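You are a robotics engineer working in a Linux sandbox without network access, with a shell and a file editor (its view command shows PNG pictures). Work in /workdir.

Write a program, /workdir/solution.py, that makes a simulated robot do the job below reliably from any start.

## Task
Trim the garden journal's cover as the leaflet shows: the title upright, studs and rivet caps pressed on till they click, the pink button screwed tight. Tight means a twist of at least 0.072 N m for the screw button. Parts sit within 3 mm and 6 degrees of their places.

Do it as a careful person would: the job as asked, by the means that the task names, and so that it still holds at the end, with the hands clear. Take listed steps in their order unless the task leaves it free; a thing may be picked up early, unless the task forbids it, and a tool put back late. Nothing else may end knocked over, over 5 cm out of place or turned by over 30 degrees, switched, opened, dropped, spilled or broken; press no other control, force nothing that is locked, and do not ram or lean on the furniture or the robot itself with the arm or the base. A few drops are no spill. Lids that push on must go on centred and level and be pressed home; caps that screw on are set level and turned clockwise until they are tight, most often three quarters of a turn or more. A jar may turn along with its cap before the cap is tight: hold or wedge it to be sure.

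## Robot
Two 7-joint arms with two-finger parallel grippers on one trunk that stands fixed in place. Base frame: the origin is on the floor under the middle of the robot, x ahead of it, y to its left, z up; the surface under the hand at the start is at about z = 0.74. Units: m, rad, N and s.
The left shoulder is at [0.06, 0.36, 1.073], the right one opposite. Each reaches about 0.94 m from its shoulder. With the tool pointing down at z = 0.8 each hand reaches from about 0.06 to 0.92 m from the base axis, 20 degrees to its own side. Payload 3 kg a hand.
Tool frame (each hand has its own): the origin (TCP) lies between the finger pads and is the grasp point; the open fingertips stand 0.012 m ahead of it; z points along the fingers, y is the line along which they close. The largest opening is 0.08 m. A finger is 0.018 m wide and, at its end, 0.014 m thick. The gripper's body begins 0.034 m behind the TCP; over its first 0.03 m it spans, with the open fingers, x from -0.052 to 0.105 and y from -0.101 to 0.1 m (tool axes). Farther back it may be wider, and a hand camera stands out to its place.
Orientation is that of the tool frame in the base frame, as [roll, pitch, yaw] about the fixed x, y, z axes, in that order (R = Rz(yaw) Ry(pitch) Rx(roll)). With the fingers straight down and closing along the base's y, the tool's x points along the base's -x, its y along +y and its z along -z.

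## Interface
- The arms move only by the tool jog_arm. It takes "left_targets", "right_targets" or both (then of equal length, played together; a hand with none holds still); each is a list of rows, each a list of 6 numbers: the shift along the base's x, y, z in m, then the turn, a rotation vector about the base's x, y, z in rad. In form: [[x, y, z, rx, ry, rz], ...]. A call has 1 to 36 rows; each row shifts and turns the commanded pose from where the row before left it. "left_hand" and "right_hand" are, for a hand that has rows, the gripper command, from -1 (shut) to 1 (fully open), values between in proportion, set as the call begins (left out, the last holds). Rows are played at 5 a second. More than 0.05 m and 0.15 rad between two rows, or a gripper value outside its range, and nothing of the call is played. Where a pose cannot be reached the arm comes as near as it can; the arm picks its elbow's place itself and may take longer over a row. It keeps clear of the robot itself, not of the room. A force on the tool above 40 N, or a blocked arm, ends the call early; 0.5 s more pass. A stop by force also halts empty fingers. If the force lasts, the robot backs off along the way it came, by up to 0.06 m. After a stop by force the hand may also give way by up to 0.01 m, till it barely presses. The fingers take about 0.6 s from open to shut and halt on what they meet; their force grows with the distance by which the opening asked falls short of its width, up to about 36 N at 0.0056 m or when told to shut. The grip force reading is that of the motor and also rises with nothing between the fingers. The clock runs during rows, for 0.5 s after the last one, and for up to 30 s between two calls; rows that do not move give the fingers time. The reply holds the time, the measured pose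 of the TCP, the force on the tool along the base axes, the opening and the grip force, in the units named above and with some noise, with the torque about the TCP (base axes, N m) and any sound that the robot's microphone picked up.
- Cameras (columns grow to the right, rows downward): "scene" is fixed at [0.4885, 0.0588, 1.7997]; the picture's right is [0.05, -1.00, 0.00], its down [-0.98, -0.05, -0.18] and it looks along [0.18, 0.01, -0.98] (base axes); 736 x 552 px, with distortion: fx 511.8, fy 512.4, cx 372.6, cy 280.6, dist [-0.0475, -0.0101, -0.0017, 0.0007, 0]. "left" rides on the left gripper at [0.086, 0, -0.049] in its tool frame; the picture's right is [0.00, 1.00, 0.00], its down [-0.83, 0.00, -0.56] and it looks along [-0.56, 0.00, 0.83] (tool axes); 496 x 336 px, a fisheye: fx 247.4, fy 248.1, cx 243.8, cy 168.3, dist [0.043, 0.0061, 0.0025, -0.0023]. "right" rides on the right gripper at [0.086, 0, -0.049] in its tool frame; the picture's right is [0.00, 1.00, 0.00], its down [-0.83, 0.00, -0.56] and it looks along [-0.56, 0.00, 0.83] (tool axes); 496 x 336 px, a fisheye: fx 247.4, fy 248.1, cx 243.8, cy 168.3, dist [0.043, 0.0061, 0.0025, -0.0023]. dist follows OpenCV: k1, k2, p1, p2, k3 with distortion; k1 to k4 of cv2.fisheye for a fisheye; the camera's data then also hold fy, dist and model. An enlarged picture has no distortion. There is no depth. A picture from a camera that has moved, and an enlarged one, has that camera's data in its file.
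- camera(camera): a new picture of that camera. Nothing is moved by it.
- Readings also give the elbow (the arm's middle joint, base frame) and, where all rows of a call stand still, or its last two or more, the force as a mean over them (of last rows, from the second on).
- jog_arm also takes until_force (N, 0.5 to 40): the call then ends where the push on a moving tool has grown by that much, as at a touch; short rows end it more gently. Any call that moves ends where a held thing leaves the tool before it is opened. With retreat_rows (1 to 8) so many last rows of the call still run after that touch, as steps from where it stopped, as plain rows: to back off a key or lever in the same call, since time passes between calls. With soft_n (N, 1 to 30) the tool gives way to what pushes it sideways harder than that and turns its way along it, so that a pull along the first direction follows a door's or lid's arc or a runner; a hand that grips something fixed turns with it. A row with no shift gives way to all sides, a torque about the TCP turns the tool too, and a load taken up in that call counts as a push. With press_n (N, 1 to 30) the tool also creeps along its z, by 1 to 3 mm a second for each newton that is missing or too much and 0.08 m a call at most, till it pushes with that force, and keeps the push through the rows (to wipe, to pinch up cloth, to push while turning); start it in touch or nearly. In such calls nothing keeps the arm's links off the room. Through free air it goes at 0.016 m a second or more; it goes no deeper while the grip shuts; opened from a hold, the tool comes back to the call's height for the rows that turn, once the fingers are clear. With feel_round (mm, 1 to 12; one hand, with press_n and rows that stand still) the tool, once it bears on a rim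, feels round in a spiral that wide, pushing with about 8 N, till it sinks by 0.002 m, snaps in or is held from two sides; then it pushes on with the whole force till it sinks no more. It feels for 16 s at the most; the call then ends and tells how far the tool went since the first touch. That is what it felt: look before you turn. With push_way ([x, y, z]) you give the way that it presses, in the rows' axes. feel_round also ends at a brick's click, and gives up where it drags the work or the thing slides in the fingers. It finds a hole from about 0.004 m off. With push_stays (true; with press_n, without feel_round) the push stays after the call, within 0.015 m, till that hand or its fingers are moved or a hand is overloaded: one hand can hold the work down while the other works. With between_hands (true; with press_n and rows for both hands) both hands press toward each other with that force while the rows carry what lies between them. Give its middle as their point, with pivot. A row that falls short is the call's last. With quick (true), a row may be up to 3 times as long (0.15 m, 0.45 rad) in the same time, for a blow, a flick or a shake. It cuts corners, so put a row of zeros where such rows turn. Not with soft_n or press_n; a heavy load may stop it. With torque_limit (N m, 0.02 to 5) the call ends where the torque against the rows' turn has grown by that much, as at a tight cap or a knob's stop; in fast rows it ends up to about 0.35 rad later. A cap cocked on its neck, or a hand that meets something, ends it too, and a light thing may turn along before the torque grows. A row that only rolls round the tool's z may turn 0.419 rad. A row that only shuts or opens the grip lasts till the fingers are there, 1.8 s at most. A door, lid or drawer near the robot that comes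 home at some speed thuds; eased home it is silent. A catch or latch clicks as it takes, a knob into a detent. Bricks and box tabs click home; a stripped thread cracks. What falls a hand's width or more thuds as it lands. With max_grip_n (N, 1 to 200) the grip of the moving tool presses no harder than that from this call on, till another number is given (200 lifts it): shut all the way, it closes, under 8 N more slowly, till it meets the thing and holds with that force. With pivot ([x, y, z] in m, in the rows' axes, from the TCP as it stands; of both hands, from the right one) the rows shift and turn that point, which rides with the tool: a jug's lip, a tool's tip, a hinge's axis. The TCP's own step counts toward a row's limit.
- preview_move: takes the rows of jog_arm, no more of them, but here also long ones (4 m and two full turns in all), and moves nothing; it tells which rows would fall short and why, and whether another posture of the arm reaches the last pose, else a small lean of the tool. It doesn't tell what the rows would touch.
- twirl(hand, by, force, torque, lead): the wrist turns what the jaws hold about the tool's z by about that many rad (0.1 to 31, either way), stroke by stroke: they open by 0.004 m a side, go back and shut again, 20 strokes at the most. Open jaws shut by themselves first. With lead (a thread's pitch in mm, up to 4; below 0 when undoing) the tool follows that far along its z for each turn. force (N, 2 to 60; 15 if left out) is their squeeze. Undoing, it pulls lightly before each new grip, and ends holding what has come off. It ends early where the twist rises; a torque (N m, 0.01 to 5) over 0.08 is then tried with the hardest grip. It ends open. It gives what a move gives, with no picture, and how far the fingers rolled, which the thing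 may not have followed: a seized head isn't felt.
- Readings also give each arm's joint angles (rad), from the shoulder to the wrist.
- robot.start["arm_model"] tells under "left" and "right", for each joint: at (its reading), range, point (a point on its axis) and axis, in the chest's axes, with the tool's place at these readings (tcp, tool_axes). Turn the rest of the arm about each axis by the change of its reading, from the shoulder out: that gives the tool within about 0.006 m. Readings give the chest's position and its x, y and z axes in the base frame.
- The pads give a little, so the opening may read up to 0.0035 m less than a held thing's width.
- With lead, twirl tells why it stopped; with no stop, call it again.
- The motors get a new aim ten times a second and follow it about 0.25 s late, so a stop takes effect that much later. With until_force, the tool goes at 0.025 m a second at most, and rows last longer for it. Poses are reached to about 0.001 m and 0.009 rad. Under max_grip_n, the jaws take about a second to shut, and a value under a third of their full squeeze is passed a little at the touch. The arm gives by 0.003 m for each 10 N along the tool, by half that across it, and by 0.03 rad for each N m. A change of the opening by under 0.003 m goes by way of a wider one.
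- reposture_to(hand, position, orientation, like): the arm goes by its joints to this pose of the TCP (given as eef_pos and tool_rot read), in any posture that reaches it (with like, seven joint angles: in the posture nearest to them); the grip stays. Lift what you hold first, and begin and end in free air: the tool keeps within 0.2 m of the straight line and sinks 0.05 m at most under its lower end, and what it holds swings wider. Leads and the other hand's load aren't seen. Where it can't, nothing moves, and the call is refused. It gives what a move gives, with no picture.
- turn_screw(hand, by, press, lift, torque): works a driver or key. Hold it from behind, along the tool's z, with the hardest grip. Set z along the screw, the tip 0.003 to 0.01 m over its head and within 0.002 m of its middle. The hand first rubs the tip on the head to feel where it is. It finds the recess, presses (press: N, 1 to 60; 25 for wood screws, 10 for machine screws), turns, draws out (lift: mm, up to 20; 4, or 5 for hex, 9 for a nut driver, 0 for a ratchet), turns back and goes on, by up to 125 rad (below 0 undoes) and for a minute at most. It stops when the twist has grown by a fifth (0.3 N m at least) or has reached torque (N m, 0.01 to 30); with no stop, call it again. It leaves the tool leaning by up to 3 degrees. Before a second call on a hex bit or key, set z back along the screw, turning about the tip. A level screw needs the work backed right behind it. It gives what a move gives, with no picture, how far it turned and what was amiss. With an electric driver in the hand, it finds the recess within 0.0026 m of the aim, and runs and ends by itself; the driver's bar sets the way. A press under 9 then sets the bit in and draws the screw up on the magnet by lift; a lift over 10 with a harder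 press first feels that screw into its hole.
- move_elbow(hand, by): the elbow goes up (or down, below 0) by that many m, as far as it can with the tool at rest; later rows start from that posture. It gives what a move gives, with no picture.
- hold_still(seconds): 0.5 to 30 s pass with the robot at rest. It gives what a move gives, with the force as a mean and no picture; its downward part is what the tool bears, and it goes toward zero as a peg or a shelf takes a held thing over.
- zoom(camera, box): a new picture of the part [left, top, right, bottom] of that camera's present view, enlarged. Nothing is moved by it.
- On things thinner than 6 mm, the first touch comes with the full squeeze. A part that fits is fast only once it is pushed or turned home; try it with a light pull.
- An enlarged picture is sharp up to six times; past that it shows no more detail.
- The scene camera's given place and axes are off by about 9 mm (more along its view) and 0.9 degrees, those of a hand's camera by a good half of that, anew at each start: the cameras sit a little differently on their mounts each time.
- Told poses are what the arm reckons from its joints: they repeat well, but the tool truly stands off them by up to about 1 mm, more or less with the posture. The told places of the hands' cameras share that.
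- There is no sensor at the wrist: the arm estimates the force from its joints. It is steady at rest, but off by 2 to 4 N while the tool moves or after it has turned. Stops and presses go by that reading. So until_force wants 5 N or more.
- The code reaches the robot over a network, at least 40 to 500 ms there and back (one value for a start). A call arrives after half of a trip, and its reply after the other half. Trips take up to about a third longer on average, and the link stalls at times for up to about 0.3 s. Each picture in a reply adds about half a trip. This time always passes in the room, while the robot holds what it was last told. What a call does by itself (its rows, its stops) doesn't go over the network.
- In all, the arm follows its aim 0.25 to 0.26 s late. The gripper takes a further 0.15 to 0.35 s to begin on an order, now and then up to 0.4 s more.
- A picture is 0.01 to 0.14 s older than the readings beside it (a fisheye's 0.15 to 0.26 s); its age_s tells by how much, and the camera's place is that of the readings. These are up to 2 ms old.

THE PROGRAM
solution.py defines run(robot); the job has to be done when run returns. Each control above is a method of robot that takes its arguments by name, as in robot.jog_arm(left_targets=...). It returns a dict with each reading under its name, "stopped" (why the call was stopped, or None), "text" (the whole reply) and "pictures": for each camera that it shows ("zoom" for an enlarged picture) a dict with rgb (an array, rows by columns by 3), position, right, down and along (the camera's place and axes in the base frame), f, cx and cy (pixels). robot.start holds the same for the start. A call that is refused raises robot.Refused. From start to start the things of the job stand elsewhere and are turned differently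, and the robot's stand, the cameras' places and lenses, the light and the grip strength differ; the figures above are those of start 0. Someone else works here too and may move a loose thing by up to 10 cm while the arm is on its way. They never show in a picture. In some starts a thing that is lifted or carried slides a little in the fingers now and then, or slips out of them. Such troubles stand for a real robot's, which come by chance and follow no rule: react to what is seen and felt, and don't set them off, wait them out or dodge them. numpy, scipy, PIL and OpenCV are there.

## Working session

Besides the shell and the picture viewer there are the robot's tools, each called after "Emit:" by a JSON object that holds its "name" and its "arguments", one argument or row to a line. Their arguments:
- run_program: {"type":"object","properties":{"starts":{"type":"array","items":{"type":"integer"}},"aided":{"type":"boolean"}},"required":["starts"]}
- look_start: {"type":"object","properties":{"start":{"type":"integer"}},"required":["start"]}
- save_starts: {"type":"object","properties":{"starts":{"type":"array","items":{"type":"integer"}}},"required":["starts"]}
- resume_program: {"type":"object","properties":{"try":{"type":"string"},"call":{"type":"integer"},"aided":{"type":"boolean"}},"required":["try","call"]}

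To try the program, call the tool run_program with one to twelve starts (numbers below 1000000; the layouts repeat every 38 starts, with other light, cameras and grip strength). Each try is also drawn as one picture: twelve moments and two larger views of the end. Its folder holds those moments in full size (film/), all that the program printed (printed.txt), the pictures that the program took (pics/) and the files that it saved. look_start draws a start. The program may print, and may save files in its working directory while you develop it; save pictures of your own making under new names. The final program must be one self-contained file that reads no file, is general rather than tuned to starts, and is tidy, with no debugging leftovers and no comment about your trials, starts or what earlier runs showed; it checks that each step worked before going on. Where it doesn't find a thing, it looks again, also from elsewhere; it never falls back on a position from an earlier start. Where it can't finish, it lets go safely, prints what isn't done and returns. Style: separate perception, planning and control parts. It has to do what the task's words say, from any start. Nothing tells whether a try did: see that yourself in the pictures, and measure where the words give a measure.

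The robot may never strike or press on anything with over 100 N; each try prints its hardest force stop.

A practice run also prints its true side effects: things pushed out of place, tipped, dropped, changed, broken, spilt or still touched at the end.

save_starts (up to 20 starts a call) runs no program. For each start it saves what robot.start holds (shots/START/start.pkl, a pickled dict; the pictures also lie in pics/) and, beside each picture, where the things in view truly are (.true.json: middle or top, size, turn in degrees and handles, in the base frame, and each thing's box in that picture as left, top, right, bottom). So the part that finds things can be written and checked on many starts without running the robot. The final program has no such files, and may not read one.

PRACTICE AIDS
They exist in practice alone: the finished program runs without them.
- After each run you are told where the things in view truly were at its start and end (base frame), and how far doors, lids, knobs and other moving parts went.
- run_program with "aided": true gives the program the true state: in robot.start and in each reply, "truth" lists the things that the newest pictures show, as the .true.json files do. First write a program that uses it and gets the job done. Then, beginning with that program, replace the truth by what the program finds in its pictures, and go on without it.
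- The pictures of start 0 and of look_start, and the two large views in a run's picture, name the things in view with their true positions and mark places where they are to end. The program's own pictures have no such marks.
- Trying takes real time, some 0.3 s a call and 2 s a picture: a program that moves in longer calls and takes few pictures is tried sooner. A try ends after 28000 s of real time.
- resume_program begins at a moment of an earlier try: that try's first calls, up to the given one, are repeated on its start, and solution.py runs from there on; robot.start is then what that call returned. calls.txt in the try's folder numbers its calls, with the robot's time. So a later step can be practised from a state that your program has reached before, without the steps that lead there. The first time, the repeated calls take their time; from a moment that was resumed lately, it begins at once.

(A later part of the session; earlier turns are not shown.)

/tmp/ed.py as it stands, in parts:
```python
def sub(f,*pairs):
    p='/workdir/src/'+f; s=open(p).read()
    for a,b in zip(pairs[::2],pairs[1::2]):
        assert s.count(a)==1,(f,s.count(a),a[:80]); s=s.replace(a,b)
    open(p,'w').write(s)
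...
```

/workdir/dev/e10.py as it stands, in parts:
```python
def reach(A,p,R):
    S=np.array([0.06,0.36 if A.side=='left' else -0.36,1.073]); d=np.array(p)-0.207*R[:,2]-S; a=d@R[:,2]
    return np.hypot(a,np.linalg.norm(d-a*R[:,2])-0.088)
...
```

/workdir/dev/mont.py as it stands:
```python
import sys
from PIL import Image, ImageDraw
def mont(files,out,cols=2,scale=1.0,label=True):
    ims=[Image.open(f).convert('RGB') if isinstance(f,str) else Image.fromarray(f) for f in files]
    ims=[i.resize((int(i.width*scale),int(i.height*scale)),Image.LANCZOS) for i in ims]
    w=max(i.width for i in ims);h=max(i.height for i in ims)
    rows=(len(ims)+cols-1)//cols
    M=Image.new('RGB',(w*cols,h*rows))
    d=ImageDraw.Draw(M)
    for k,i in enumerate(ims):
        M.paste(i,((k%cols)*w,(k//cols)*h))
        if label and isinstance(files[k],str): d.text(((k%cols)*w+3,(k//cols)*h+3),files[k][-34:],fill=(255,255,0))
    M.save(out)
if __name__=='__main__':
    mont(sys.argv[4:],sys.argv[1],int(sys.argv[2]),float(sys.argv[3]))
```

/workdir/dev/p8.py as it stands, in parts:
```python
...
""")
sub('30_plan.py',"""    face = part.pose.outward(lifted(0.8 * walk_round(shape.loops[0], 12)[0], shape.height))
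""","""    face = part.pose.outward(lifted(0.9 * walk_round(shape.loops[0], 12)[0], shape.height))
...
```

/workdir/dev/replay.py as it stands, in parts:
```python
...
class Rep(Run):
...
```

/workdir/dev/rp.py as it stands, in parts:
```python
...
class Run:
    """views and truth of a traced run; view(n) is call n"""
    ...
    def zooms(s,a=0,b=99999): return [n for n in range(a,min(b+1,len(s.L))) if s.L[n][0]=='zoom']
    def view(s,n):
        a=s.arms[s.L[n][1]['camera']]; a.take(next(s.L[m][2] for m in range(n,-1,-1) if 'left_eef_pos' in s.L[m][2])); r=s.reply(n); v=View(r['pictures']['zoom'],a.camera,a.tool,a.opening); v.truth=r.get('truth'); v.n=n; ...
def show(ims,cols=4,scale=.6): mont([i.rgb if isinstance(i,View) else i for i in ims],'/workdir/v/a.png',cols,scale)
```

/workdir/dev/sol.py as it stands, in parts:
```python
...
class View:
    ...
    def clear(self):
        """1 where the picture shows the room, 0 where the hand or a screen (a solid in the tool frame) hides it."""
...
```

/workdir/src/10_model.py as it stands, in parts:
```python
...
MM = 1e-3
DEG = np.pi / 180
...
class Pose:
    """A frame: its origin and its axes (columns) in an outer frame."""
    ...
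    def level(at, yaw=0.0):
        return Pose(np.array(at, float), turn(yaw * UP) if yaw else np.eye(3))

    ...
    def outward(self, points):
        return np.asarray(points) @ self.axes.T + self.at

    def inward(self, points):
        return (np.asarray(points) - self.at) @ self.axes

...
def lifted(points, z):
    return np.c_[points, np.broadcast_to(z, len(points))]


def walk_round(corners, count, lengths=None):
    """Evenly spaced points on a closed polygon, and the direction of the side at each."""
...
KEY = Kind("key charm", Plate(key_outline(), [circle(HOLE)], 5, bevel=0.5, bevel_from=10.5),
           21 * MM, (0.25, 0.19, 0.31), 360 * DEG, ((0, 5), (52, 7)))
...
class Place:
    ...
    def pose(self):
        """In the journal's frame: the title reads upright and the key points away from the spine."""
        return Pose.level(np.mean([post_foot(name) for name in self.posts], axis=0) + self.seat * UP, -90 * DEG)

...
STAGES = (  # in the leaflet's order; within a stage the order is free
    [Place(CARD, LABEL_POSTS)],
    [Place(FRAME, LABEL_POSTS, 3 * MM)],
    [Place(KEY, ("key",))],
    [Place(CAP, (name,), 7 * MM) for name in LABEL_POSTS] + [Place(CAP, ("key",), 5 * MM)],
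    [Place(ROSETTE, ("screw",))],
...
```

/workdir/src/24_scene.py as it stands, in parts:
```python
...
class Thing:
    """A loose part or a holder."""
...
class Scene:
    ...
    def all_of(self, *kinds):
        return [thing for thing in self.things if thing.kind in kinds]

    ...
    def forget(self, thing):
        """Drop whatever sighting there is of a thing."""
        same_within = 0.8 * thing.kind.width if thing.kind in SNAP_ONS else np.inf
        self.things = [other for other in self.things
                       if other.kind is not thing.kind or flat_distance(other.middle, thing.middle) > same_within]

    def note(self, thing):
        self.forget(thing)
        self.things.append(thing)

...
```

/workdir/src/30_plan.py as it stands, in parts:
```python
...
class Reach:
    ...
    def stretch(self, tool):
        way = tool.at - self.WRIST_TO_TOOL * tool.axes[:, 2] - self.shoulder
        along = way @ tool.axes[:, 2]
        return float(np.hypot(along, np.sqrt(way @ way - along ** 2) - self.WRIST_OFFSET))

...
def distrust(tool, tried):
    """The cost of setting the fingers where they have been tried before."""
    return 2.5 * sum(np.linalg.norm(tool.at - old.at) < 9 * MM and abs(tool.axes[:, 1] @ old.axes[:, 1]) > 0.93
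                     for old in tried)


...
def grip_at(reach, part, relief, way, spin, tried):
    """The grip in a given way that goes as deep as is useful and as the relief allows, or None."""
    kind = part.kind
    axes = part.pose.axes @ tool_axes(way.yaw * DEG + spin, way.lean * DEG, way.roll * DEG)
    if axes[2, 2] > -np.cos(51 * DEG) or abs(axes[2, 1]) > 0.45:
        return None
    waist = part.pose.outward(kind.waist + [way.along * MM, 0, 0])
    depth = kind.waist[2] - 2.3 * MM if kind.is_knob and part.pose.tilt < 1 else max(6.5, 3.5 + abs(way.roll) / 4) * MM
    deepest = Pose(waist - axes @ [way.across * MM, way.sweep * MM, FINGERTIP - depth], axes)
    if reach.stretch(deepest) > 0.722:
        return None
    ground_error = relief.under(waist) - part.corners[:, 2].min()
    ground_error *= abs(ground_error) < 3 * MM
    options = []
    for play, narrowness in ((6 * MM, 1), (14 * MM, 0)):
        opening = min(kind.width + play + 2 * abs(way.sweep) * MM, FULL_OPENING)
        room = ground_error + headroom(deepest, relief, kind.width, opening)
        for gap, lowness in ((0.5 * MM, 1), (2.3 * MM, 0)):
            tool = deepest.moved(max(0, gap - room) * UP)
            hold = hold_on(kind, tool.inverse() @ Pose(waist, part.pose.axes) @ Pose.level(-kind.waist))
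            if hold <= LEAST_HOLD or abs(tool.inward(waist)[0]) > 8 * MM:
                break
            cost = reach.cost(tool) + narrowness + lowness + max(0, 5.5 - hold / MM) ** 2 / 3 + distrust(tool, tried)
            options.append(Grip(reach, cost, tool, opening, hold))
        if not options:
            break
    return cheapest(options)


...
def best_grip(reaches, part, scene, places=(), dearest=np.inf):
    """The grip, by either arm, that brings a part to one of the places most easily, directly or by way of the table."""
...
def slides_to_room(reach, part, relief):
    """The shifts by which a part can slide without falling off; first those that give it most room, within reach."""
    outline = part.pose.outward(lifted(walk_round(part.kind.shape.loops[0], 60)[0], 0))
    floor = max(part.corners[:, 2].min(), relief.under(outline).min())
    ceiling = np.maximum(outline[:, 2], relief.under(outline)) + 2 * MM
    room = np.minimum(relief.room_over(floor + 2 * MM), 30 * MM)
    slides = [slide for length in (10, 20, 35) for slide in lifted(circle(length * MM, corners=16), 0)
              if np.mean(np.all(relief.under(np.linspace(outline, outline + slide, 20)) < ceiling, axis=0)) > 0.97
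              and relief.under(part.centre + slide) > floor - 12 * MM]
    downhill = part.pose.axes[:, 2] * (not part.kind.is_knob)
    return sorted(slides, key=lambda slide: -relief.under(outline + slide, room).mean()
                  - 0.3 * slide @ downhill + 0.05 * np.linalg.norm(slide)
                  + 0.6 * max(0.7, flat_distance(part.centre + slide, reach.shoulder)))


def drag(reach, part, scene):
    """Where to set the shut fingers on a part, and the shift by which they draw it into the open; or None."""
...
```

```bash
cd /workdir; sed -n 85,106p runs/035_start20/trace.txt | cut -c1-260; sed -n 186,196p runs/035_start20/calls.txt | cut -c1-400; cat dev/rp.py; cat dev/replay.py; cat dev/trace.py
```

```text
174   432   draw_along [left]  -> None @[656.8 -35.9 757.5] F[2.6, 2.0, 6.7] 
176   436 > search [key charm]
178   438 > examine [<charm P[699.5   4.9 740.7] y-138.5 t0.0 s0.59> -0.5853]
183   450   measure   -> <charm P[700.3   4.6 740.2] y-138.3 t0.8 s0.83>  ERR [ 0.3 -0.2  0.6] yaw -0.3 tilt 1/0
183   450 > use [left]
183   450 > examine [<charm P[700.2   4.7 740.2] y-138.3 t0.0 s0.83> -1.542]
188   461   measure   -> <charm P[700.2   4.9 740.5] y-138.3 t0.4 s0.74>  ERR [ 0.2 -0.   1. ] yaw -0.3 tilt 0/0
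188   461 > pick [<grip c9.0 P[700.3   0.9 755. ] y91.7 t180.0 o35>]
188   461 > use [left]
191   471   feel_to [left 0.755 0.005]  -> 0.002131 @[700.7   1.  757.1] F[-1.8, 1.0, 3.0] 
191   471 SETBACK the hand met something beside the part
193   476   feel_to [left 0.8387 0.005]  -> 0.002263 @[700.3   1.2 836.4] F[0.6, -0.2, -1.2] 
194   476 > search [key charm]
196   480 > examine [<charm P[700.1   4.4 740.7] y-138.5 t0.0 s0.63> -0.5077]
201   492   measure   -> <charm P[700.7   4.4 739.8] y-138.3 t0.7 s0.82>  ERR [ 0.7 -0.5  0.2] yaw -0.3 tilt 1/0
201   492 > use [left]
201   492 > examine [<charm P[700.7   4.4 739.8] y-138.3 t0.0 s0.82> -1.541]
206   504   measure   -> <charm P[700.4   4.6 740. ] y-138.4 t0.6 s0.75>  ERR [ 0.4 -0.2  0.5] yaw -0.4 tilt 1/0
206   504 > pick [<grip c11.5 P[700.5   0.6 754.5] y91.6 t180.0 o35>]
206   504 > use [left]
209   513   feel_to [left 0.7545 0.005]  -> 0.002824 @[700.9   0.1 757.3] F[-1.7, -0.1, 5.8] 
209   513 SETBACK the hand met something beside the part
186 444.7 s zoom
187 446.9 s zoom
188 449.6 s jog_arm
189 449.8 s zoom
190 456.0 s jog_arm
191 456.1 s zoom
192 458.6 s zoom
193 461.4 s jog_arm
194 461.5 s zoom
195 466.1 s jog_arm
196 468.1 s jog_arm
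from ld import *
import glob,os
K.update({k.name:k for k in HOLDERS})
class Run:
    """views and truth of a traced run; view(n) is call n"""
    def __init__(s,name):
        s.dir=glob.glob(f'/workdir/runs/{name}')[0]; s.L=pickle.load(open(s.dir+'/log.pkl','rb')); s.start=s.L[0][2]; s.n=0; s.Refused=KeyError
        s.job=Job(s); f=s.dir+'/cal.pkl'
        if not os.path.exists(f):
            s.job.survey(); pickle.dump(([(a.camera.mount.at,a.camera.mount.axes,a.camera.table_tones,s.job.journals[a].at,s.job.journals[a].axes) for a in s.job.arms],s.job.scene.leaflet),open(f,'wb'))
        c,leaf=pickle.load(open(f,'rb'))
        for a,x in zip(s.job.arms,c): a.camera.mount=Pose(*x[:2]); a.camera.table_tones=x[2]; s.job.journals[a]=Pose(*x[3:5])
        s.scene=Scene(s.job.journals[s.job.arms[0]],leaf); s.arms={a.side:a for a in s.job.arms}
    def reply(s,n):
        r=dict(s.L[n][2]); r['pictures']={c:{**p,'rgb':cv2.imdecode(p['rgb'],1)} for c,p in r['pictures'].items()}; return r
    def __getattr__(s,name):
        def call(**k):
            s.n+=1; assert s.L[s.n][0]==name,(s.n,name); return s.reply(s.n)
        return call
    def zooms(s,a=0,b=99999): return [n for n in range(a,min(b+1,len(s.L))) if s.L[n][0]=='zoom']
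    def view(s,n):
        a=s.arms[s.L[n][1]['camera']]; a.take(next(s.L[m][2] for m in range(n,-1,-1) if 'left_eef_pos' in s.L[m][2])); r=s.reply(n); v=View(r['pictures']['zoom'],a.camera,a.tool,a.opening); v.truth=r.get('truth'); v.n=n; return v
def show(ims,cols=4,scale=.6): mont([i.rgb if isinstance(i,View) else i for i in ims],'/workdir/v/a.png',cols,scale)
"""replay a traced run through the current code up to call n: R=replay('020_start12',336); R.job"""
from rp import *
class Done(BaseException): pass
class Rep(Run):
    def __init__(s,name,upto):
        s.dir=glob.glob(f'/workdir/runs/{name}')[0]; s.L=pickle.load(open(s.dir+'/log.pkl','rb')); s.start=s.L[0][2]; s.n=0; s.Refused=KeyError; s.upto=upto
        s.job=Job(s); s.arms={a.side:a for a in s.job.arms}
        try: s.job.work()
        except Done: pass
        s.scene=s.job.scene
    def __getattr__(s,name):
        def call(**k):
            if s.n>=s.upto: raise Done
            s.n+=1; assert s.L[s.n][0]==name,(s.n,name); return s.reply(s.n)
        return call


# ---- dev tracing
import pickle, time, sys, traceback
_T=open('trace.txt','w',buffering=1); _LOG=[]; _ST={'clock':0,'n':0,'truth':[]}
np.set_printoptions(precision=1,suppress=True,linewidth=220)
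def _f(x):
    if isinstance(x,Pose): return f"P{x.at*1e3} y{x.yaw/DEG:.1f} t{x.tilt/DEG:.1f}"
    if isinstance(x,Thing): return f"<{x.kind.name.split()[-1]} {_f(x.pose)} s{x.score:.2f}>"
    if isinstance(x,Fit): return f"<fit {_f(x.pose)} s{x.support:.2f} v{x.in_view:.2f}>"
    if isinstance(x,Grip): return f"<grip c{x.cost:.1f} {_f(x.tool)} o{x.opening*1e3:.0f}>"
    if isinstance(x,(Kind,Place)): return x.name
    if isinstance(x,Arm): return x.side
    if isinstance(x,(list,tuple)): return '['+' '.join(filter(None,map(_f,x)))+']'
    if isinstance(x,(bool,np.bool_,str)) or x is None: return str(x)[:90]
    if isinstance(x,(float,int,np.floating)): return f"{x:.4g}"
    return ''
def _say(*a): print(f"{_ST['n']:3d} {_ST['clock']:5.0f}",*a,file=_T)
def _wrap(owner,name,args=False,pre=False):
    get=(lambda:owner[name]) if isinstance(owner,dict) else (lambda:getattr(owner,name)); fn=get()
    def w(*a,**k):
        if pre: _say('>',name,_f(a[-1:] if name=='pick' else a))
        r=fn(*a,**k)
        if name=='refine_journal':
            if a[3]<.01: _say('  journal',_f(r[0]),len(r[1]))
        elif name=='best_grip': pass
        elif name=='sits_home' and r: pass
        elif not pre: _say(' ',name,_f(a) if args else '',k or '','->',_f(r),(f"@{a[0].tool.at*1e3} F{_ST.get(a[0].side)}" if isinstance(a[0],Arm) else ''),_near(r,a))
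        return r
    owner.__setitem__(name,w) if isinstance(owner,dict) else setattr(owner,name,w)
def _near(r,a):
    if isinstance(r,Pose) and isinstance(a[0],View) and isinstance(a[1],Kind): r=Thing(a[1],a[0].tool@r)
    if not isinstance(r,Thing): return ''
    c=[t for t in _ST['truth'] if t['name']==r.kind.name]
    if not c: return ''
    m=r.pose.outward(r.kind.middle+[0.0254*(r.kind is KEY),0,0]); t=min(c,key=lambda t:np.linalg.norm(t['centre']-m))
    return f"ERR {(m-t['centre'])*1e3} yaw {wrap(r.pose.yaw-t['yaw']*DEG,r.kind.symmetry or 1e-6)/DEG:.1f} tilt {r.pose.tilt/DEG:.0f}/{t['tilt']}"
class _Robot:
    def __init__(s,r): s.r=r; s.start=r.start; s.Refused=r.Refused; _LOG.append(('start',{},r.start))
    def __getattr__(s,n):
        def call(**k):
            r=('HOOK' in globals() and HOOK(s,n,k)) or getattr(s.r,n)(**k); _ST['n']+=1; _ST['clock']=r.get('clock') or _ST['clock']; _ST['truth']=r.get('truth') or _ST['truth']
            for side in ('left','right'): _ST[side]=r.get(side+'_ft_force',_ST.get(side))
            q=dict(r); q['pictures']={c:{**p,'rgb':cv2.imencode('.png',p['rgb'],[cv2.IMWRITE_PNG_COMPRESSION,1])[1]} for c,p in (r.get('pictures') or {}).items()}
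            _LOG.append((n,k,q))
            for l in r['text'].split('\n'):
                if l.startswith(('heard','stopped','fingers rolled','the left tool','the right tool')) or 'reach' in l: _say('      !',l[:130])
            return r
        return call
for _n in ('measure','measure_in_hand','refine_journal','best_grip','calibrate','find_journal'): _wrap(globals(),_n)
for _n in ('search','pick','set_down','line_up','screw_tight','use','examine','push_into_reach','press_from_above','draw_out'):
    if hasattr(Job,_n): _wrap(Job,_n,pre=True)
for _n in ('feel_to','press','twirl','draw_along','untwist'): _wrap(Arm,_n,True)
_wrap(Job,'sits_home'); _wrap(Job,'push_to')
_survey=Job.survey
def _s(self):
    _ST['job']=self; _survey(self); _say('things',*map(_f,self.scene.things))
Job.survey=_s
_init=Setback.__init__
def _i(self,*a):
    _say('SETBACK',*a); Exception.__init__(self,*a); _ST['sb']=_ST.get('sb',0)+1
    if _ST['sb']>globals().get('MAXSB',6): raise SystemExit
Setback.__init__=_i
_run=run
def run(robot):
    try: _run(_Robot(robot))
    finally:
        _say('cpu',time.process_time()); pickle.dump(_LOG,open('log.pkl','wb'))
```

```bash
cd /workdir/dev; cat > x1.py <<'E'
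from rp import *
R=Run('035_start20')
print(R.zooms(178,210))
for n in range(188,194):
    print(n,R.L[n][0],{k:(v if 'targets' not in k else len(v)) for k,v in R.L[n][1].items()}, R.L[n][2].get('stopped'), R.L[n][2].get('left_eef_pos'), R.L[n][2].get('left_ft_force'), R.L[n][2].get('left_joint angles'))
print(R.L[191][2]['text'][:1500])
show([R.view(n) for n in R.zooms(178,196)],4,.7)
E
python3 x1.py; sed -n 1,313p ../src/10_model.py | grep -n "KEY\|Kind(" 
```

```text
[178, 180, 181, 183, 185, 186, 188, 194, 196, 198, 199, 201, 203, 204, 206]
188 zoom {'camera': 'left', 'box': [157, 80, 331, 254]} None None None None
189 jog_arm {'left_hand': -0.12499999999999989, 'left_targets': 10} None [0.7001, 0.0008, 0.8377] [1.0, 1.2, 1.0] [0.113, 0.953, 0.553, 1.358, -0.55, 0.983, -0.761]
190 jog_arm {'left_targets': 7} None [0.7003, 0.001, 0.774] [1.6, 0.7, 1.5] [0.141, 1.065, 0.51, 1.316, -0.571, 0.906, -0.757]
191 jog_arm {'until_force': 7.0, 'left_targets': 10} None [0.7007, 0.001, 0.7571] [-1.8, 1.0, 3.0] [0.152, 1.1, 0.499, 1.295, -0.576, 0.89, -0.761]
192 jog_arm {'left_targets': 3} None [0.7007, 0.0009, 0.7571] [-2.1, 1.1, 3.0] [0.152, 1.1, 0.499, 1.295, -0.576, 0.89, -0.761]
193 jog_arm {'until_force': 7.0, 'left_targets': 19} None [0.7003, 0.0012, 0.8364] [0.6, -0.2, -1.2] [0.119, 0.951, 0.541, 1.358, -0.527, 0.976, -0.773]
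clock: 470.7
left_eef_pos: [0.7007, 0.001, 0.7571]
left_tool_rot: [-3.14, 0.003, 1.599]
left_ft_force: [-1.8, 1.0, 3.0]
left_mean force: [-1.94, 1.05, 3.07]
left_torque: [-0.12, -0.06, 0.29]
left_opening: 0.0353
left_grip_force: 0.6
left_joint angles: [0.152, 1.1, 0.499, 1.295, -0.576, 0.89, -0.761]
left_elbow: [0.365, 0.2729, 1.1521]
right_eef_pos: [0.3801, -0.5299, 1.0229]
right_tool_rot: [-3.14, -0.002, 3.14]
right_ft_force: [-0.7, 1.5, -1.8]
right_mean force: [-0.65, 1.56, -1.84]
right_torque: [0.04, 0.05, -0.12]
right_opening: 0.0799
right_grip_force: 0.0
right_joint angles: [-0.257, -0.531, -0.23, 2.714, -0.145, 0.953, -0.37]
right_elbow: [-0.033, -0.3551, 1.3861]
left joints allow a turn about the tool's z of: [2.967, -3.316]
chest position: [-0.0002, -0.0001, 1.0732]
chest axes: [[1.0, 0.0, 0.0001], [0.0, 1.0, 0.0], [-0.0001, 0.0, 1.0]]
210:CARD = Kind("title card", Plate(rectangle(84.2, 28.1), LABEL_HOLES, 2.8),
212:FRAME = Kind("label frame", Plate(rectangle(88, 32), LABEL_HOLES + [rectangle(54.2, 20)], 3.8, bevel=0.3),
214:KEY = Kind("key charm", Plate(key_outline(), [circle(HOLE)], 5, bevel=0.5, bevel_from=10.5),
216:ROSETTE = Kind("lace rosette", Plate(rosette_outline(), [circle(HOLE)] + LACE_HOLES, 4),
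218:BEZEL = Kind("copper bezel", Plate(circle(16.6), [circle(HOLE)], 5.9), 34 * MM, (-0.4, 0.7, 0.95), pegs=((0, 8),))
219:CAP = Kind("rivet cap", Knob([(6.1, 0), (6.1, 7.8), (5.2, 9.3), (3.3, 10.5), (0, 11)]), 12 * MM, (-1.35, 0.23, 0.31))
220:STUD = Kind("corner stud", Knob([(10.3, 0), (10.3, 7.9), (9, 10.1), (5.6, 11.4), (0, 12)]),
222:BUTTON = Kind("screw button", Knob([(10.9, 0), (11.9, 1), (11.9, 10.4), (10.4, 13), (6.5, 15.1), (0, 16)]),
224:BOARD = Kind("peg board", Plate(rectangle(205, 160), [], 8), 160 * MM, WOOD, 180 * DEG)
225:REST = Kind("charm rest", Plate(rectangle(90, 36), [], 8), 36 * MM, WOOD, 180 * DEG)
227:PLATES = (CARD, FRAME, KEY, ROSETTE, BEZEL)
299:    [Place(KEY, ("key",))],
```

View /workdir/v/a.png

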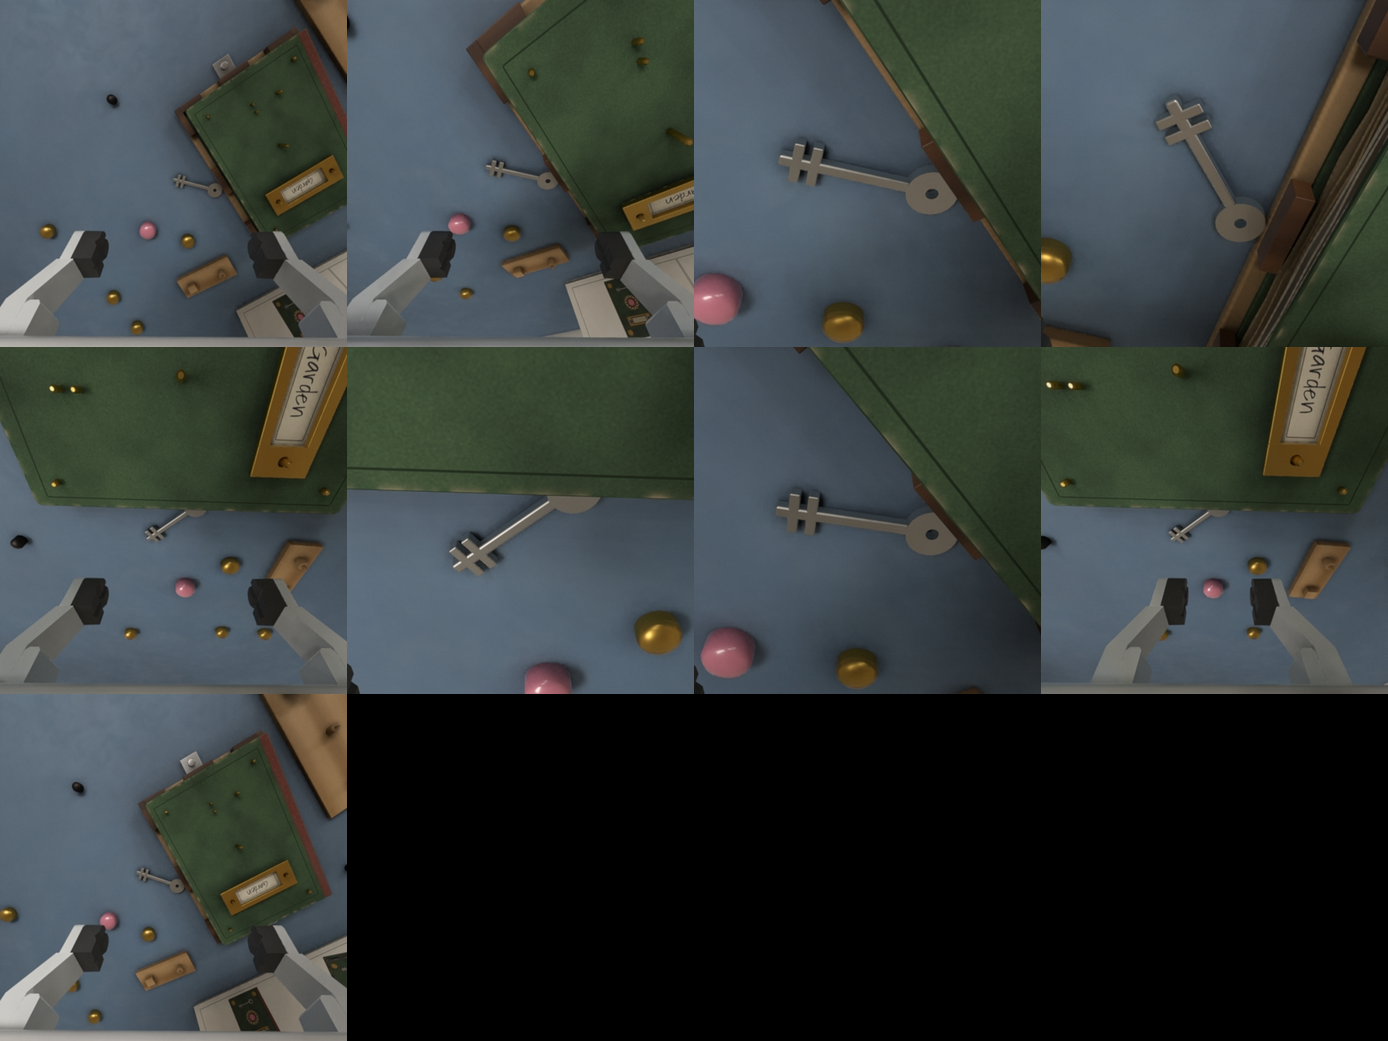

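```bash
cd /workdir; cat src/10_model.py
```

```text
"""Trim the garden journal's cover as its leaflet shows.

The order is the leaflet's: title card, label frame, key charm, three rivet caps, lace rosette,
copper bezel, screw button, four corner studs. Everything is measured with the two hand cameras,
which are first calibrated on the robot's own fingers and on the journal's posts.

Sections: shapes, perception, planning, control, the job.
"""
from dataclasses import dataclass, field, replace
from functools import cached_property, lru_cache, partial
from itertools import islice, product

import cv2
import numpy as np
from scipy import ndimage
from scipy.optimize import least_squares
from scipy.spatial.transform import Rotation

# ======================================================================================
# Shapes: frames, and the dimensions of the parts, the journal and the gripper
# ======================================================================================

MM = 1e-3
DEG = np.pi / 180
UP = np.array([0.0, 0.0, 1.0])


def turn(vector):
    """The rotation matrix of a rotation vector."""
    return Rotation.from_rotvec(vector).as_matrix()


def turn_between(first, second):
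    """The rotation vector, in the outer frame, that takes one orientation to another."""
    return Rotation.from_matrix(second @ first.T).as_rotvec()


def wrap(angle, period=2 * np.pi):
    return (angle + period / 2) % period - period / 2


def unit(vectors):
    return vectors / np.maximum(np.linalg.norm(vectors, axis=-1, keepdims=True), 1e-12)


def flat_distance(a, b):
    return float(np.hypot(a[0] - b[0], a[1] - b[1]))


@dataclass(frozen=True, eq=False)
class Pose:
    """A frame: its origin and its axes (columns) in an outer frame."""
    at: np.ndarray
    axes: np.ndarray

    @staticmethod
    def level(at, yaw=0.0):
        return Pose(np.array(at, float), turn(yaw * UP) if yaw else np.eye(3))

    def __matmul__(self, inner):
        return Pose(self.outward(inner.at), self.axes @ inner.axes)

    def inverse(self):
        return Pose(-self.at @ self.axes, self.axes.T)

    def outward(self, points):
        return np.asarray(points) @ self.axes.T + self.at

    def inward(self, points):
        return (np.asarray(points) - self.at) @ self.axes

    def moved(self, shift, rotation=None):
        """Shifted, and turned about its own origin, both along the outer axes."""
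        return Pose(self.at + shift, self.axes if rotation is None else turn(rotation) @ self.axes)

    @property
    def yaw(self):
        return float(np.arctan2(self.axes[1, 0], self.axes[0, 0]))

    @property
    def tilt(self):
        return float(np.arccos(np.clip(self.axes[2, 2], -1, 1)))


def circle(radius, x=0.0, y=0.0, corners=36):
    angles = np.linspace(0, 2 * np.pi, corners, endpoint=False)
    return np.c_[x + radius * np.cos(angles), y + radius * np.sin(angles)]


def rectangle(length, width):
    return np.array([[1, -1], [1, 1], [-1, 1], [-1, -1]]) * [length / 2, width / 2]


def lifted(points, z):
    return np.c_[points, np.broadcast_to(z, len(points))]


def walk_round(corners, count, lengths=None):
    """Evenly spaced points on a closed polygon, and the direction of the side at each."""
    sides = np.roll(corners, -1, axis=0) - corners
    if lengths is None:
        lengths = np.linalg.norm(sides, axis=1)
    ends = np.cumsum(lengths)
    along = (np.arange(count) + 0.5) / count * ends[-1]
    side = np.searchsorted(ends, along)
    share = 1 - (ends[side] - along) / lengths[side]
    return corners[side] + share[:, None] * sides[side], unit(sides[side])


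def box_corners(xs, ys, zs):
    return np.array([(x, y, z) for x in xs for y in ys for z in zs], float)


class Knob:
    """A convex solid of revolution, given as (radius, height) pairs in mm from the foot up."""

    def __init__(self, profile):
        self.corners = np.concatenate([lifted(circle(r, corners=48), z) for r, z in profile]) * MM
        self.radius, self.height = np.max(profile, axis=0) * MM
        self.loops = [circle(self.radius)]
        self.face_height = self.height / 2
        self.flank = max(z for r, z in profile if r * MM == self.radius) * MM
        self.inside = lifted(circle(0.6 * self.radius), self.face_height)

    def edges(self, eye):
        """Points and directions of the silhouette, seen from `eye` in the shape's frame."""
        rays = self.corners - eye
        ahead = unit(rays.mean(axis=0))
        across = unit(np.cross(ahead, np.eye(3)[np.abs(ahead).argmin()]))
        seen = rays @ np.c_[across, np.cross(ahead, across)] / (rays @ ahead)[:, None]
        hull = cv2.convexHull((1000 * seen).astype(np.float32), returnPoints=False).ravel()
        lengths = np.linalg.norm(np.roll(seen[hull], -1, axis=0) - seen[hull], axis=1)
        return walk_round(self.corners[hull], 90, lengths)


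class Plate:
    """A flat part, given in mm by its outline, its cut-outs (all anticlockwise) and its thickness.

    Beyond x = `bevel_from`, the edges of both faces lie `bevel` nearer to each other.
    """

    def __init__(self, outline, cutouts, thickness, bevel=0.0, bevel_from=-np.inf):
        self.loops = [np.array(outline) * MM] + [loop[::-1] * MM for loop in cutouts]
        counts = [np.clip(cv2.arcLength(loop.astype(np.float32), True) / (1.8 * MM), 8, 150) for loop in self.loops]
        samples = [walk_round(loop, int(count)) for loop, count in zip(self.loops, counts)]
        self.rim = np.concatenate([points for points, _ in samples])
        self.directions = lifted(np.concatenate([ways for _, ways in samples]), 0)
        self.outer = np.arange(len(self.rim)) < len(samples[0][0])
        self.height = self.face_height = self.flank = thickness * MM
        self.bevel = bevel * MM * (self.rim[:, 0] > bevel_from * MM)
        self.radius = float(np.linalg.norm(self.rim, axis=1).max())
        self.corners = np.concatenate([lifted(self.loops[0], z) for z in (0, self.height)])
        self.inside = lifted(self.rim, self.height / 2) + 1.5 * MM * np.cross(UP, self.directions)

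    def edges(self, eye):
        """The edges of the face that is turned to `eye`, and those of the other face that show."""
        near = self.height - self.bevel if eye[2] > self.height / 2 else self.bevel
        outwards = self.directions[:, [1, 0]] * [1, -1]
        shows = self.outer & (np.sum(outwards * (eye[:2] - self.rim), axis=1) > 0.15 * np.linalg.norm(eye))
        return (np.concatenate([lifted(self.rim, near), lifted(self.rim, self.height - near)[shows]]),
                np.concatenate([self.directions, self.directions[shows]]))


def key_outline():
    bow = [(10.5 * np.cos(a), 10.5 * np.sin(a)) for a in np.linspace(13 * DEG, 347 * DEG, 32)]
    side = [(46, 2.3), (46, 9), (50, 9), (50, 2.3), (53, 2.3), (53, 9), (57, 9), (57, 2.3), (62, 2.3)]
    return bow + [(x, -y) for x, y in side] + side[::-1]


def rosette_outline():
    angles = np.linspace(0, 2 * np.pi, 96, endpoint=False)
    return circle(23.5 + 3.5 * np.abs(np.cos(6 * angles)), corners=96)


@dataclass(frozen=True, eq=False)
class Kind:
    """A kind of thing. Its frame lies in its underside, where it is gripped, with x along its length."""
    name: str
    shape: object
    width: float              # between the fingers
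    colour: tuple             # as View.colour gives it
    symmetry: float = 0.0     # the turn that leaves it the same; 0 for any turn
    pegs: tuple = ()          # those that carry it on its holder: their place along x and radius, in mm

    @property
    def is_knob(self):
        return isinstance(self.shape, Knob)

    @property
    def middle(self):
        return UP * self.shape.height / 2

    @property
    def centre(self):
        """Halfway between its ends."""
        return (self.shape.corners.min(axis=0) + self.shape.corners.max(axis=0)) / 2

    @property
    def waist(self):
        """The middle of the upright flank, where the fingers grip."""
        return UP * self.shape.flank / 2


HOLE = 2.6
LABEL_HOLES = [circle(HOLE, x) for x in (-35, 35)]
LABEL_PEGS = ((-35, 5), (35, 5))
LACE_HOLES = [circle(1.75, *at) for at in circle(21.2, corners=12)]
WOOD = (-0.05, 0.36, 0.66)
PAPER = (0.4, 0.18, 0.27)
CARD = Kind("title card", Plate(rectangle(84.2, 28.1), LABEL_HOLES, 2.8),
            28 * MM, (0.45, 0.21, 0.39), 360 * DEG, LABEL_PEGS)
FRAME = Kind("label frame", Plate(rectangle(88, 32), LABEL_HOLES + [rectangle(54.2, 20)], 3.8, bevel=0.3),
             32 * MM, (-0.25, 0.41, 1.08), 180 * DEG, LABEL_PEGS)
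KEY = Kind("key charm", Plate(key_outline(), [circle(HOLE)], 5, bevel=0.5, bevel_from=10.5),
           21 * MM, (0.25, 0.19, 0.31), 360 * DEG, ((0, 5), (52, 7)))
ROSETTE = Kind("lace rosette", Plate(rosette_outline(), [circle(HOLE)] + LACE_HOLES, 4),
               54 * MM, (0.4, 0.25, 0.5), 30 * DEG, ((0, 9),))
BEZEL = Kind("copper bezel", Plate(circle(16.6), [circle(HOLE)], 5.9), 34 * MM, (-0.4, 0.7, 0.95), pegs=((0, 8),))
CAP = Kind("rivet cap", Knob([(6.1, 0), (6.1, 7.8), (5.2, 9.3), (3.3, 10.5), (0, 11)]), 12 * MM, (-1.35, 0.23, 0.31))
STUD = Kind("corner stud", Knob([(10.3, 0), (10.3, 7.9), (9, 10.1), (5.6, 11.4), (0, 12)]),
            20.5 * MM, (-0.3, 0.38, 1.06))
BUTTON = Kind("screw button", Knob([(10.9, 0), (11.9, 1), (11.9, 10.4), (10.4, 13), (6.5, 15.1), (0, 16)]),
              24 * MM, (0.2, 0.58, 0.33))
BOARD = Kind("peg board", Plate(rectangle(205, 160), [], 8), 160 * MM, WOOD, 180 * DEG)
REST = Kind("charm rest", Plate(rectangle(90, 36), [], 8), 36 * MM, WOOD, 180 * DEG)
HOLDERS = (BOARD, REST)
PLATES = (CARD, FRAME, KEY, ROSETTE, BEZEL)
SNAP_ONS = (CAP, STUD)
KNOBS = (*SNAP_ONS, BUTTON)
PEG_SHOULDER = 17 * MM                           # the holders carry their plates this high

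# The journal's frame lies at the foot of the screw post, x toward its head and y toward its spine.
POSTS = {  # x, y, radius and height in mm
    "screw": (0, 0, 2, 17.5),
    "label, spine side": (59.3, 35, 2, 12.5),
    "label, open side": (59.3, -35, 2, 12.5),
    "key": (-53, 24, 2, 10),
    "upper key guide": (-48.3, -6, 1.5, 7),
    "lower key guide": (-57.7, -6, 1.5, 7),
    "head, spine side": (94.4, 54, 2, 4),
    "head, open side": (94.4, -54, 2, 4),
    "foot, spine side": (-74, 54, 2, 4),
    "foot, open side": (-74, -54, 2, 4),
}
THREAD_PITCH = 0.7 * MM                          # of the screw post
COVER_HEIGHT = 42 * MM                           # above the table
COVER_MIDDLE = np.array([10.2, 4, 0]) * MM
COVER_SIZE = np.array([208, 152]) * MM
TABLE_GUESS = 0.74

FINGERTIP = 12 * MM                              # ahead of the TCP
FULL_OPENING = 80 * MM


def post_foot(name):
    return np.array([*POSTS[name][:2], 0]) * MM


def post_shape(name):
    radius, height = POSTS[name][2:]
    return Knob([(radius, 0), (radius, height - 1.5), (0.6 * radius, height)])


POST_SHAPES = {name: post_shape(name) for name in POSTS}


@dataclass(frozen=True, eq=False)
class Place:
    """Where a part belongs on the cover."""
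    kind: Kind
    posts: tuple
    seat: float = 0.0         # the height of the part's underside above the cover

    @property
    def name(self):
        return f"{self.kind.name} ({' and '.join(self.posts)})"

    @property
    def pose(self):
        """In the journal's frame: the title reads upright and the key points away from the spine."""
        return Pose.level(np.mean([post_foot(name) for name in self.posts], axis=0) + self.seat * UP, -90 * DEG)

    @property
    def rise(self):
        """How far the post stands above the seat."""
        return POST_SHAPES[self.posts[0]].height - self.seat

    @property
    def play(self):
        """How far above its seat the part may lie before it is made fast."""
        return 6 * MM if self.kind.is_knob else 2 * MM


LABEL_POSTS = ("label, spine side", "label, open side")
CORNER_POSTS = ("head, spine side", "head, open side", "foot, spine side", "foot, open side")
STAGES = (  # in the leaflet's order; within a stage the order is free
    [Place(CARD, LABEL_POSTS)],
    [Place(FRAME, LABEL_POSTS, 3 * MM)],
    [Place(KEY, ("key",))],
    [Place(CAP, (name,), 7 * MM) for name in LABEL_POSTS] + [Place(CAP, ("key",), 5 * MM)],
    [Place(ROSETTE, ("screw",))],
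    [Place(BEZEL, ("screw",), 4 * MM)],
    [Place(BUTTON, ("screw",), 10 * MM)],
    [Place(STUD, (name,)) for name in CORNER_POSTS],
)


def finger_pieces(opening):
    """Convex pieces of both fingers, as corners in the tool frame."""
    pad = box_corners((-9, 9), (-1, 14.5), (-5.3, 12))
    shank = np.r_[box_corners((-9, 9), (8, 16), (-5,)), box_corners((-10.5, 10.5), (18, 26), (-22,))]
    root = box_corners((-10.5, 10.5), (10, 26), (-22, -36))
    return [(piece * MM + [0, opening / 2, 0]) * [1, side, 1] for piece in (pad, shank, root) for side in (1, -1)]
```

```bash
cd /workdir; sed -n 1,60p src/24_scene.py; cat dev/ed.py; cat dev/drop.py; cat build.sh
```

```text
# ---------------------------------------------------------------- what is known of the table

WORK_AREA = np.array([[0.32, -0.62], [1.02, 0.66]])
LEAFLET_WIDTH = 0.42
LEAFLET_LEAN = 27 * DEG


@dataclass(frozen=True, eq=False)
class Thing:
    """A loose part or a holder."""
    kind: Kind
    pose: Pose
    score: float = 1.0

    @property
    def middle(self):
        return self.pose.outward(self.kind.middle)

    @cached_property
    def corners(self):
        return self.pose.outward(self.kind.shape.corners)

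    @property
    def centre(self):
        return self.pose.outward(self.kind.centre)

    def is_over(self, holder):
        return np.all(np.abs(holder.pose.inward(self.centre)[:2]) < holder.kind.shape.loops[0].max(axis=0))


def nearest(things, point, within):
    """The thing nearest to a point, if there is one within a distance."""
    near = [thing for thing in things if flat_distance(thing.middle, point) < within]
    return min(near, key=lambda thing: flat_distance(thing.middle, point), default=None)


class Relief:
    """The height of whatever stands on the table, on a grid."""
    CELL = 2 * MM
    CORNER = np.array([0.1, -0.85])
    SIZE = np.array([560, 850])

    def __init__(self, table):
        self.heights = np.full(self.SIZE[::-1], table, np.float32)

    def add(self, corners):
        """Raise the relief under a solid to that solid's top."""
        hull = cv2.convexHull(np.round(16 * (corners[:, :2] - self.CORNER) / self.CELL).astype(np.int32))
        solid = cv2.fillConvexPoly(np.zeros_like(self.heights), hull, float(corners[:, 2].max()), shift=4)
        np.maximum(self.heights, solid, out=self.heights)

    @cached_property
    def near(self):
        """With a margin for the fingers."""
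        return cv2.dilate(self.heights, cv2.getStructuringElement(cv2.MORPH_ELLIPSE, (3, 3)))

    @cached_property
    def wide(self):
def sub(f,*pairs):
    p='/workdir/src/'+f; s=open(p).read()
    for a,b in zip(pairs[::2],pairs[1::2]):
        assert s.count(a)==1,(f,s.count(a),a[:80]); s=s.replace(a,b)
    open(p,'w').write(s)
def between(f,a,b,new):
    p='/workdir/src/'+f; s=open(p).read(); assert s.count(a)==1,(f,s.count(a),a); i=s.index(a); j=s.index(b,i+1) if b else len(s)
    open(p,'w').write(s[:i]+new+s[j:])


# ---- dev: injected drops
import random
MAXSB=25
_DROP={'seen':None,'n':0,'rng':None}
DROP_P={CARD:.6,FRAME:.5,KEY:.6,ROSETTE:.4,BEZEL:.4,CAP:.3,STUD:.2,BUTTON:.5}
def HOOK(s,n,k):
    job=_ST.get('job')
    if n!='jog_arm' or not job or not job.load or job.load is _DROP['seen']: return
    side=job.arm.side; rows=k[side+'_targets']
    if np.abs(np.array(rows)[:,:2]).sum()<.04: return
    _DROP['seen']=job.load; rng=_DROP['rng']=_DROP['rng'] or random.Random(str(s.start['left_eef_pos']))
    kind=job.load.kind; times=_DROP.get(kind,0)
    if rng.random()>DROP_P[kind] or times>=(2 if kind in SNAP_ONS else 1): return
    _DROP[kind]=times+1
    w=job.arm.opening; i=rng.randint(0,max(0,len(rows)-6))
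    if i: s.r.jog_arm(**{side+'_targets':rows[:i]})
    r=s.r.jog_arm(**{side+'_targets':rows[i:i+5],side+'_hand':min(1,2*(w+.012)/.08-1)}); heard=[l for l in r['text'].split('\n') if l.startswith('heard')]
    r=dict(s.r.jog_arm(**{side+'_targets':[STILL]*3,side+'_hand':-1}))
    r['stopped']='DROPPED '+kind.name; _say('INJECT',kind.name,heard,np.array(r[side+'_eef_pos'])*1e3); _DROP['kind']=kind
    return r
_rec=Job.recover
def _r(self):
    _rec(self); kind=_DROP.pop('kind',None)
    if kind:
        t=self.arm.robot.r.camera(camera='scene').get('truth') or []
        t=sorted([x for x in t+_ST['truth'] if x['name']==kind.name],key=lambda x:(-round(x['tilt']/10),flat_distance(x['centre'],self.arm.tool.at)))[:1]
        _say('LANDED',*[(np.array(x['centre'])*1e3,x['yaw'],x['tilt']) for x in t])
Job.recover=_r
#!/bin/bash
# usage: build.sh [extra dev files]
cd /workdir; cat src/*.py > dev/sol.py; cat src/*.py "$@" > solution.py
```

```bash
cd /workdir/dev; cat > x2.py <<'E'
from ed import *
sub('24_scene.py','''    @property
    def centre(self):
        return self.pose.outward(self.kind.centre)
''','''    @cached_property
    def outline(self):
        return self.pose.outward(lifted(walk_round(self.kind.shape.loops[0], 120)[0], 0))

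    @property
    def centre(self):
        return self.pose.outward(self.kind.centre)
''')
sub('30_plan.py','''    outline = part.pose.outward(lifted(walk_round(part.kind.shape.loops[0], 60)[0], 0))
    floor''','''    outline = part.outline
    floor''',
'''    return 2.5 * sum(np.linalg.norm(tool.at - old.at) < 9 * MM and abs(tool.axes[:, 1] @ old.axes[:, 1]) > 0.93
                     for old in tried)
''','''    times = sum(np.linalg.norm(tool.at - old.at) < 9 * MM and abs(tool.axes[:, 1] @ old.axes[:, 1]) > 0.93
                for old in tried)
    return 2.5 * times if times < 3 else np.inf
''',
'''    if reach.stretch(deepest) > 0.722:
        return None
''','''    beside = np.abs(deepest.inward(part.outline) - [0, way.sweep * MM, 0])
    if reach.stretch(deepest) > 0.722 or np.any(beside[beside[:, 0] < PAD_BREADTH / 2, 1] > kind.width / 2 + MM):
        return None                              # out of reach, or a pad would meet the key's shaft before its bow
''')
sub('10_model.py','''FULL_OPENING = 80 * MM
''','''PAD_BREADTH = 18 * MM
FULL_OPENING = 80 * MM
''')
E
python3 x2.py; cd ..; ./build.sh; cd dev; cat > x3.py <<'E'
from replay import *
import time
t=time.time()
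R=Rep('035_start20',178)
print(time.time()-t)
sc=R.scene; job=R.job
for t in sc.all_of(KEY): sc.forget(t)
key=Thing(KEY,Pose.level([.7002,.0049,.7400],-138.3*DEG))
sc.note(key); sc.tried.clear()
for i in range(8):
    t=time.time(); g=best_grip(job.reaches,key,sc,STAGES[2])
    print(g and (round(g.cost,1),g.tool.at*1e3,g.tool.yaw/DEG,g.tool.tilt/DEG,g.opening),time.time()-t)
    if not g: print(drag(job.arms[0].reach,key,sc)); break
    sc.tried.append(g.tool)
E
python3 x3.py; sed -n 53,86p ../runs/035_start20/trace.txt | cut -c1-200
```

```text
Setback: DROPPED title card.
Setback: DROPPED key charm.
95.33171153068542
None 1.4740033149719238
(Pose(at=array([ 0.66, -0.03,  0.76]), axes=array([[-0.17,  0.98,  0.  ],
       [ 0.98,  0.17,  0.  ],
       [ 0.  ,  0.  , -1.  ]])), array([-0.03, -0.01,  0.  ]))
112   246 > pick [<grip c5.2 P[818.  -56.6 764.8] y-93.6 t165.0 o35>]
112   246 > use [right]
116   254   feel_to [right 0.7648 0.005]  -> 0.0004459 @[818.  -56.6 765.2] F[1.2, -0.2, 0.9] 
118   258   feel_to [right 0.7796 0.004]  -> 0.0005 @[818.5 -56.2 779.1] F[0.4, 0.8, -1.7] 
118   258 > line_up [key charm (key) <grip c1.4 P[626.6 119.5 797.2] y-89.4 t165.1 o31>]
118   258 INJECT key charm [] [626.1 120.1 838.6]
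119   263 SETBACK DROPPED key charm
121   265   feel_to [right 0.8385 0.005]  -> 3.363e-05 @[626.1 120.1 838.5] F[0.0, 0.0, 0.2] 
122   265 LANDED (array([733.,  -9., 748.]), -93.0, 9)
122   265 > search [key charm]
126   279 > examine [<charm P[706.3 109.1 793. ] y0.0 t0.0 s1.00> 3.099]
131   289   measure   -> None  
133   298   measure   -> None  
133   298 > examine [<charm P[541.3 100.1 754.2] y0.0 t0.0 s1.00> 2.233]
138   311   measure   -> None  
140   321   measure   -> None  
140   321 > examine [<charm P[712.3   7.1 744.2] y0.0 t0.0 s1.00> 3.978]
145   337   measure   -> <charm P[734.6  16.5 750. ] y-92.5 t10.2 s0.79>  ERR [ 0.7 -0.   0.4] yaw 0.5 tilt 10/9
145   337 > use [left]
146   348 > examine [<charm P[734.6  16.5 750. ] y-92.5 t10.2 s0.79> -0.4712]
151   357   measure   -> <charm P[734.5  16.7 750.4] y-92.7 t9.2 s0.83>  ERR [0.4 0.3 0.8] yaw 0.3 tilt 9/9
151   357 > draw_out [<charm P[734.5  16.7 750.4] y-92.7 t9.2 s0.83>]
155   371   feel_to [left 0.7597]  -> 0.001471 @[727.2 -30.8 761.2] F[0.2, -0.9, 3.3] 
156   378   draw_along [left]  -> None @[692.5 -31.  760.2] F[1.7, -0.5, 6.9] 
158   381 > search [key charm]
160   384 > examine [<charm P[722.5  11.9 740.7] y-121.3 t0.0 s0.56> -0.5539]
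165   395   measure   -> <charm P[720.6  12.5 746.5] y-120.5 t4.3 s0.60>  ERR [0.7 0.5 0.2] yaw -1.5 tilt 4/8
165   395 > use [left]
165   395 > examine [<charm P[720.6  12.5 746.5] y-120.5 t4.3 s0.60> -0.4842]
170   412   measure   -> <charm P[720.   12.7 747.6] y-119.0 t7.1 s0.82>  ERR [0.7 0.3 0.1] yaw -0.0 tilt 7/8
170   412 > draw_out [<charm P[720.   12.7 747.6] y-119.0 t7.1 s0.82>]
173   426   feel_to [left 0.7581]  -> 0.001603 @[691.6 -36.4 759.7] F[-0.6, 1.3, 5.2] 
174   432   draw_along [left]  -> None @[656.8 -35.9 757.5] F[2.6, 2.0, 6.7] 
176   436 > search [key charm]
```

```bash
cd /workdir/dev; cat margins.py; cat ld.py | head -40; ls ../shots
```

```text
from replay import *
import sol
out=[]
fe=sol.fit_edges; last=[None]
def f(*a,**k): last[0]=fe(*a,**k); return last[0]
sol.fit_edges=f
mh=sol.measure_in_hand
def m(v,kind,held):
    r=mh(v,kind,held); out.append(('hand',kind.name,last[0].support,name)); return r
sol.measure_in_hand=m
def hc(views,kind,pose):
    points = pose.outward(kind.shape.inside)
    tints = np.concatenate([sample(tint(view, kind), view.project(points))[view.shows(points)] for view in views])
    out.append(('colour'+('-on' if pose.at[2]>.775 else ''),kind.name,np.median(tints),name)); return np.sum(tints > 0.55) > len(tints) / 2
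sol.has_colour=hc
me=sol.measure
def mm(views,thing):
    r=me(views,thing); out.append(('meas'+('-on' if thing.pose.at[2]>.775 else ''),thing.kind.name,r.score if r else 0,name)); return r
sol.measure=mm
ti=sol.title_ink
def tt(v,p):
    r=ti(v,p); out.append(('ink max','card',max(r),name)); out.append(('ink diff','card',abs(r[0]-r[1]),name)); return r
sol.title_ink=tt
names=sorted(os.path.basename(d) for d in glob.glob('/workdir/runs/03[24]_*'))
for name in names[int(sys.argv[1])::2]:
    try: Rep(name,9999)
    except Exception as e: print(name,repr(e)[:100])
pickle.dump(out,open(f'/tmp/marg{sys.argv[1]}.pkl','wb'))
import sys,pickle,time
sys.path.insert(0,'/workdir/dev')
from sol import *
import sol
from mont import mont
np.set_printoptions(precision=2,suppress=True,linewidth=190)
STARTS=(1,3,6,11,13,15,17,18)
def load(s,run='009'):
    st=pickle.load(open(f'/workdir/shots/{s}/start.pkl','rb')); L=pickle.load(open(f'/workdir/runs/{run}_start{s}/log.pkl','rb'))
    cams={k:Camera(st['pictures'][k],Pose(np.array(st[k+'_eef_pos']),Rotation.from_euler('xyz',st[k+'_tool_rot']).as_matrix())) for k in('left','right')}
    V=[]
    for l in L:
        v=View(l['pic'],cams[l['side']],Pose(l['pos'],l['R']),l['open']); v.l=l; v.side=l['side']; v.tag=l['tag']; V.append(v)
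    for k in cams: cams[k].table_tones=np.median(np.concatenate([v.tones[v.clear>0] for v in V if v.tag=='S' and v.side==k]),axis=0)
    T={(t['name'],*t['centre']):t for l in L for t in l['truth']}
    return cams,V,list(T.values())
K={k.name:k for k in (CARD,FRAME,KEY,ROSETTE,BEZEL,CAP,STUD,BUTTON)}
def tpose(t):
    p=Pose.level([*t['centre'][:2],t['foot_top_z'][0]],t['yaw']*DEG)
    return p@Pose.level([-25.4*MM,0,0]) if 'key' in t['name'] else p
def draw(v,items,im=None,col=(0,255,0)):
    im=v.rgb.copy() if im is None else im
    for shape,pose in items:
        for u in v.project(world_edges(v,shape,pose)[0]): cv2.circle(im,tuple((np.clip(u,-999,999)*16).astype(int).tolist()),10,col,-1,16,4)
    return im
0
1
10
11
12
13
14
15
16
17
18
19
2
3
4
5
6
7
8
9
```

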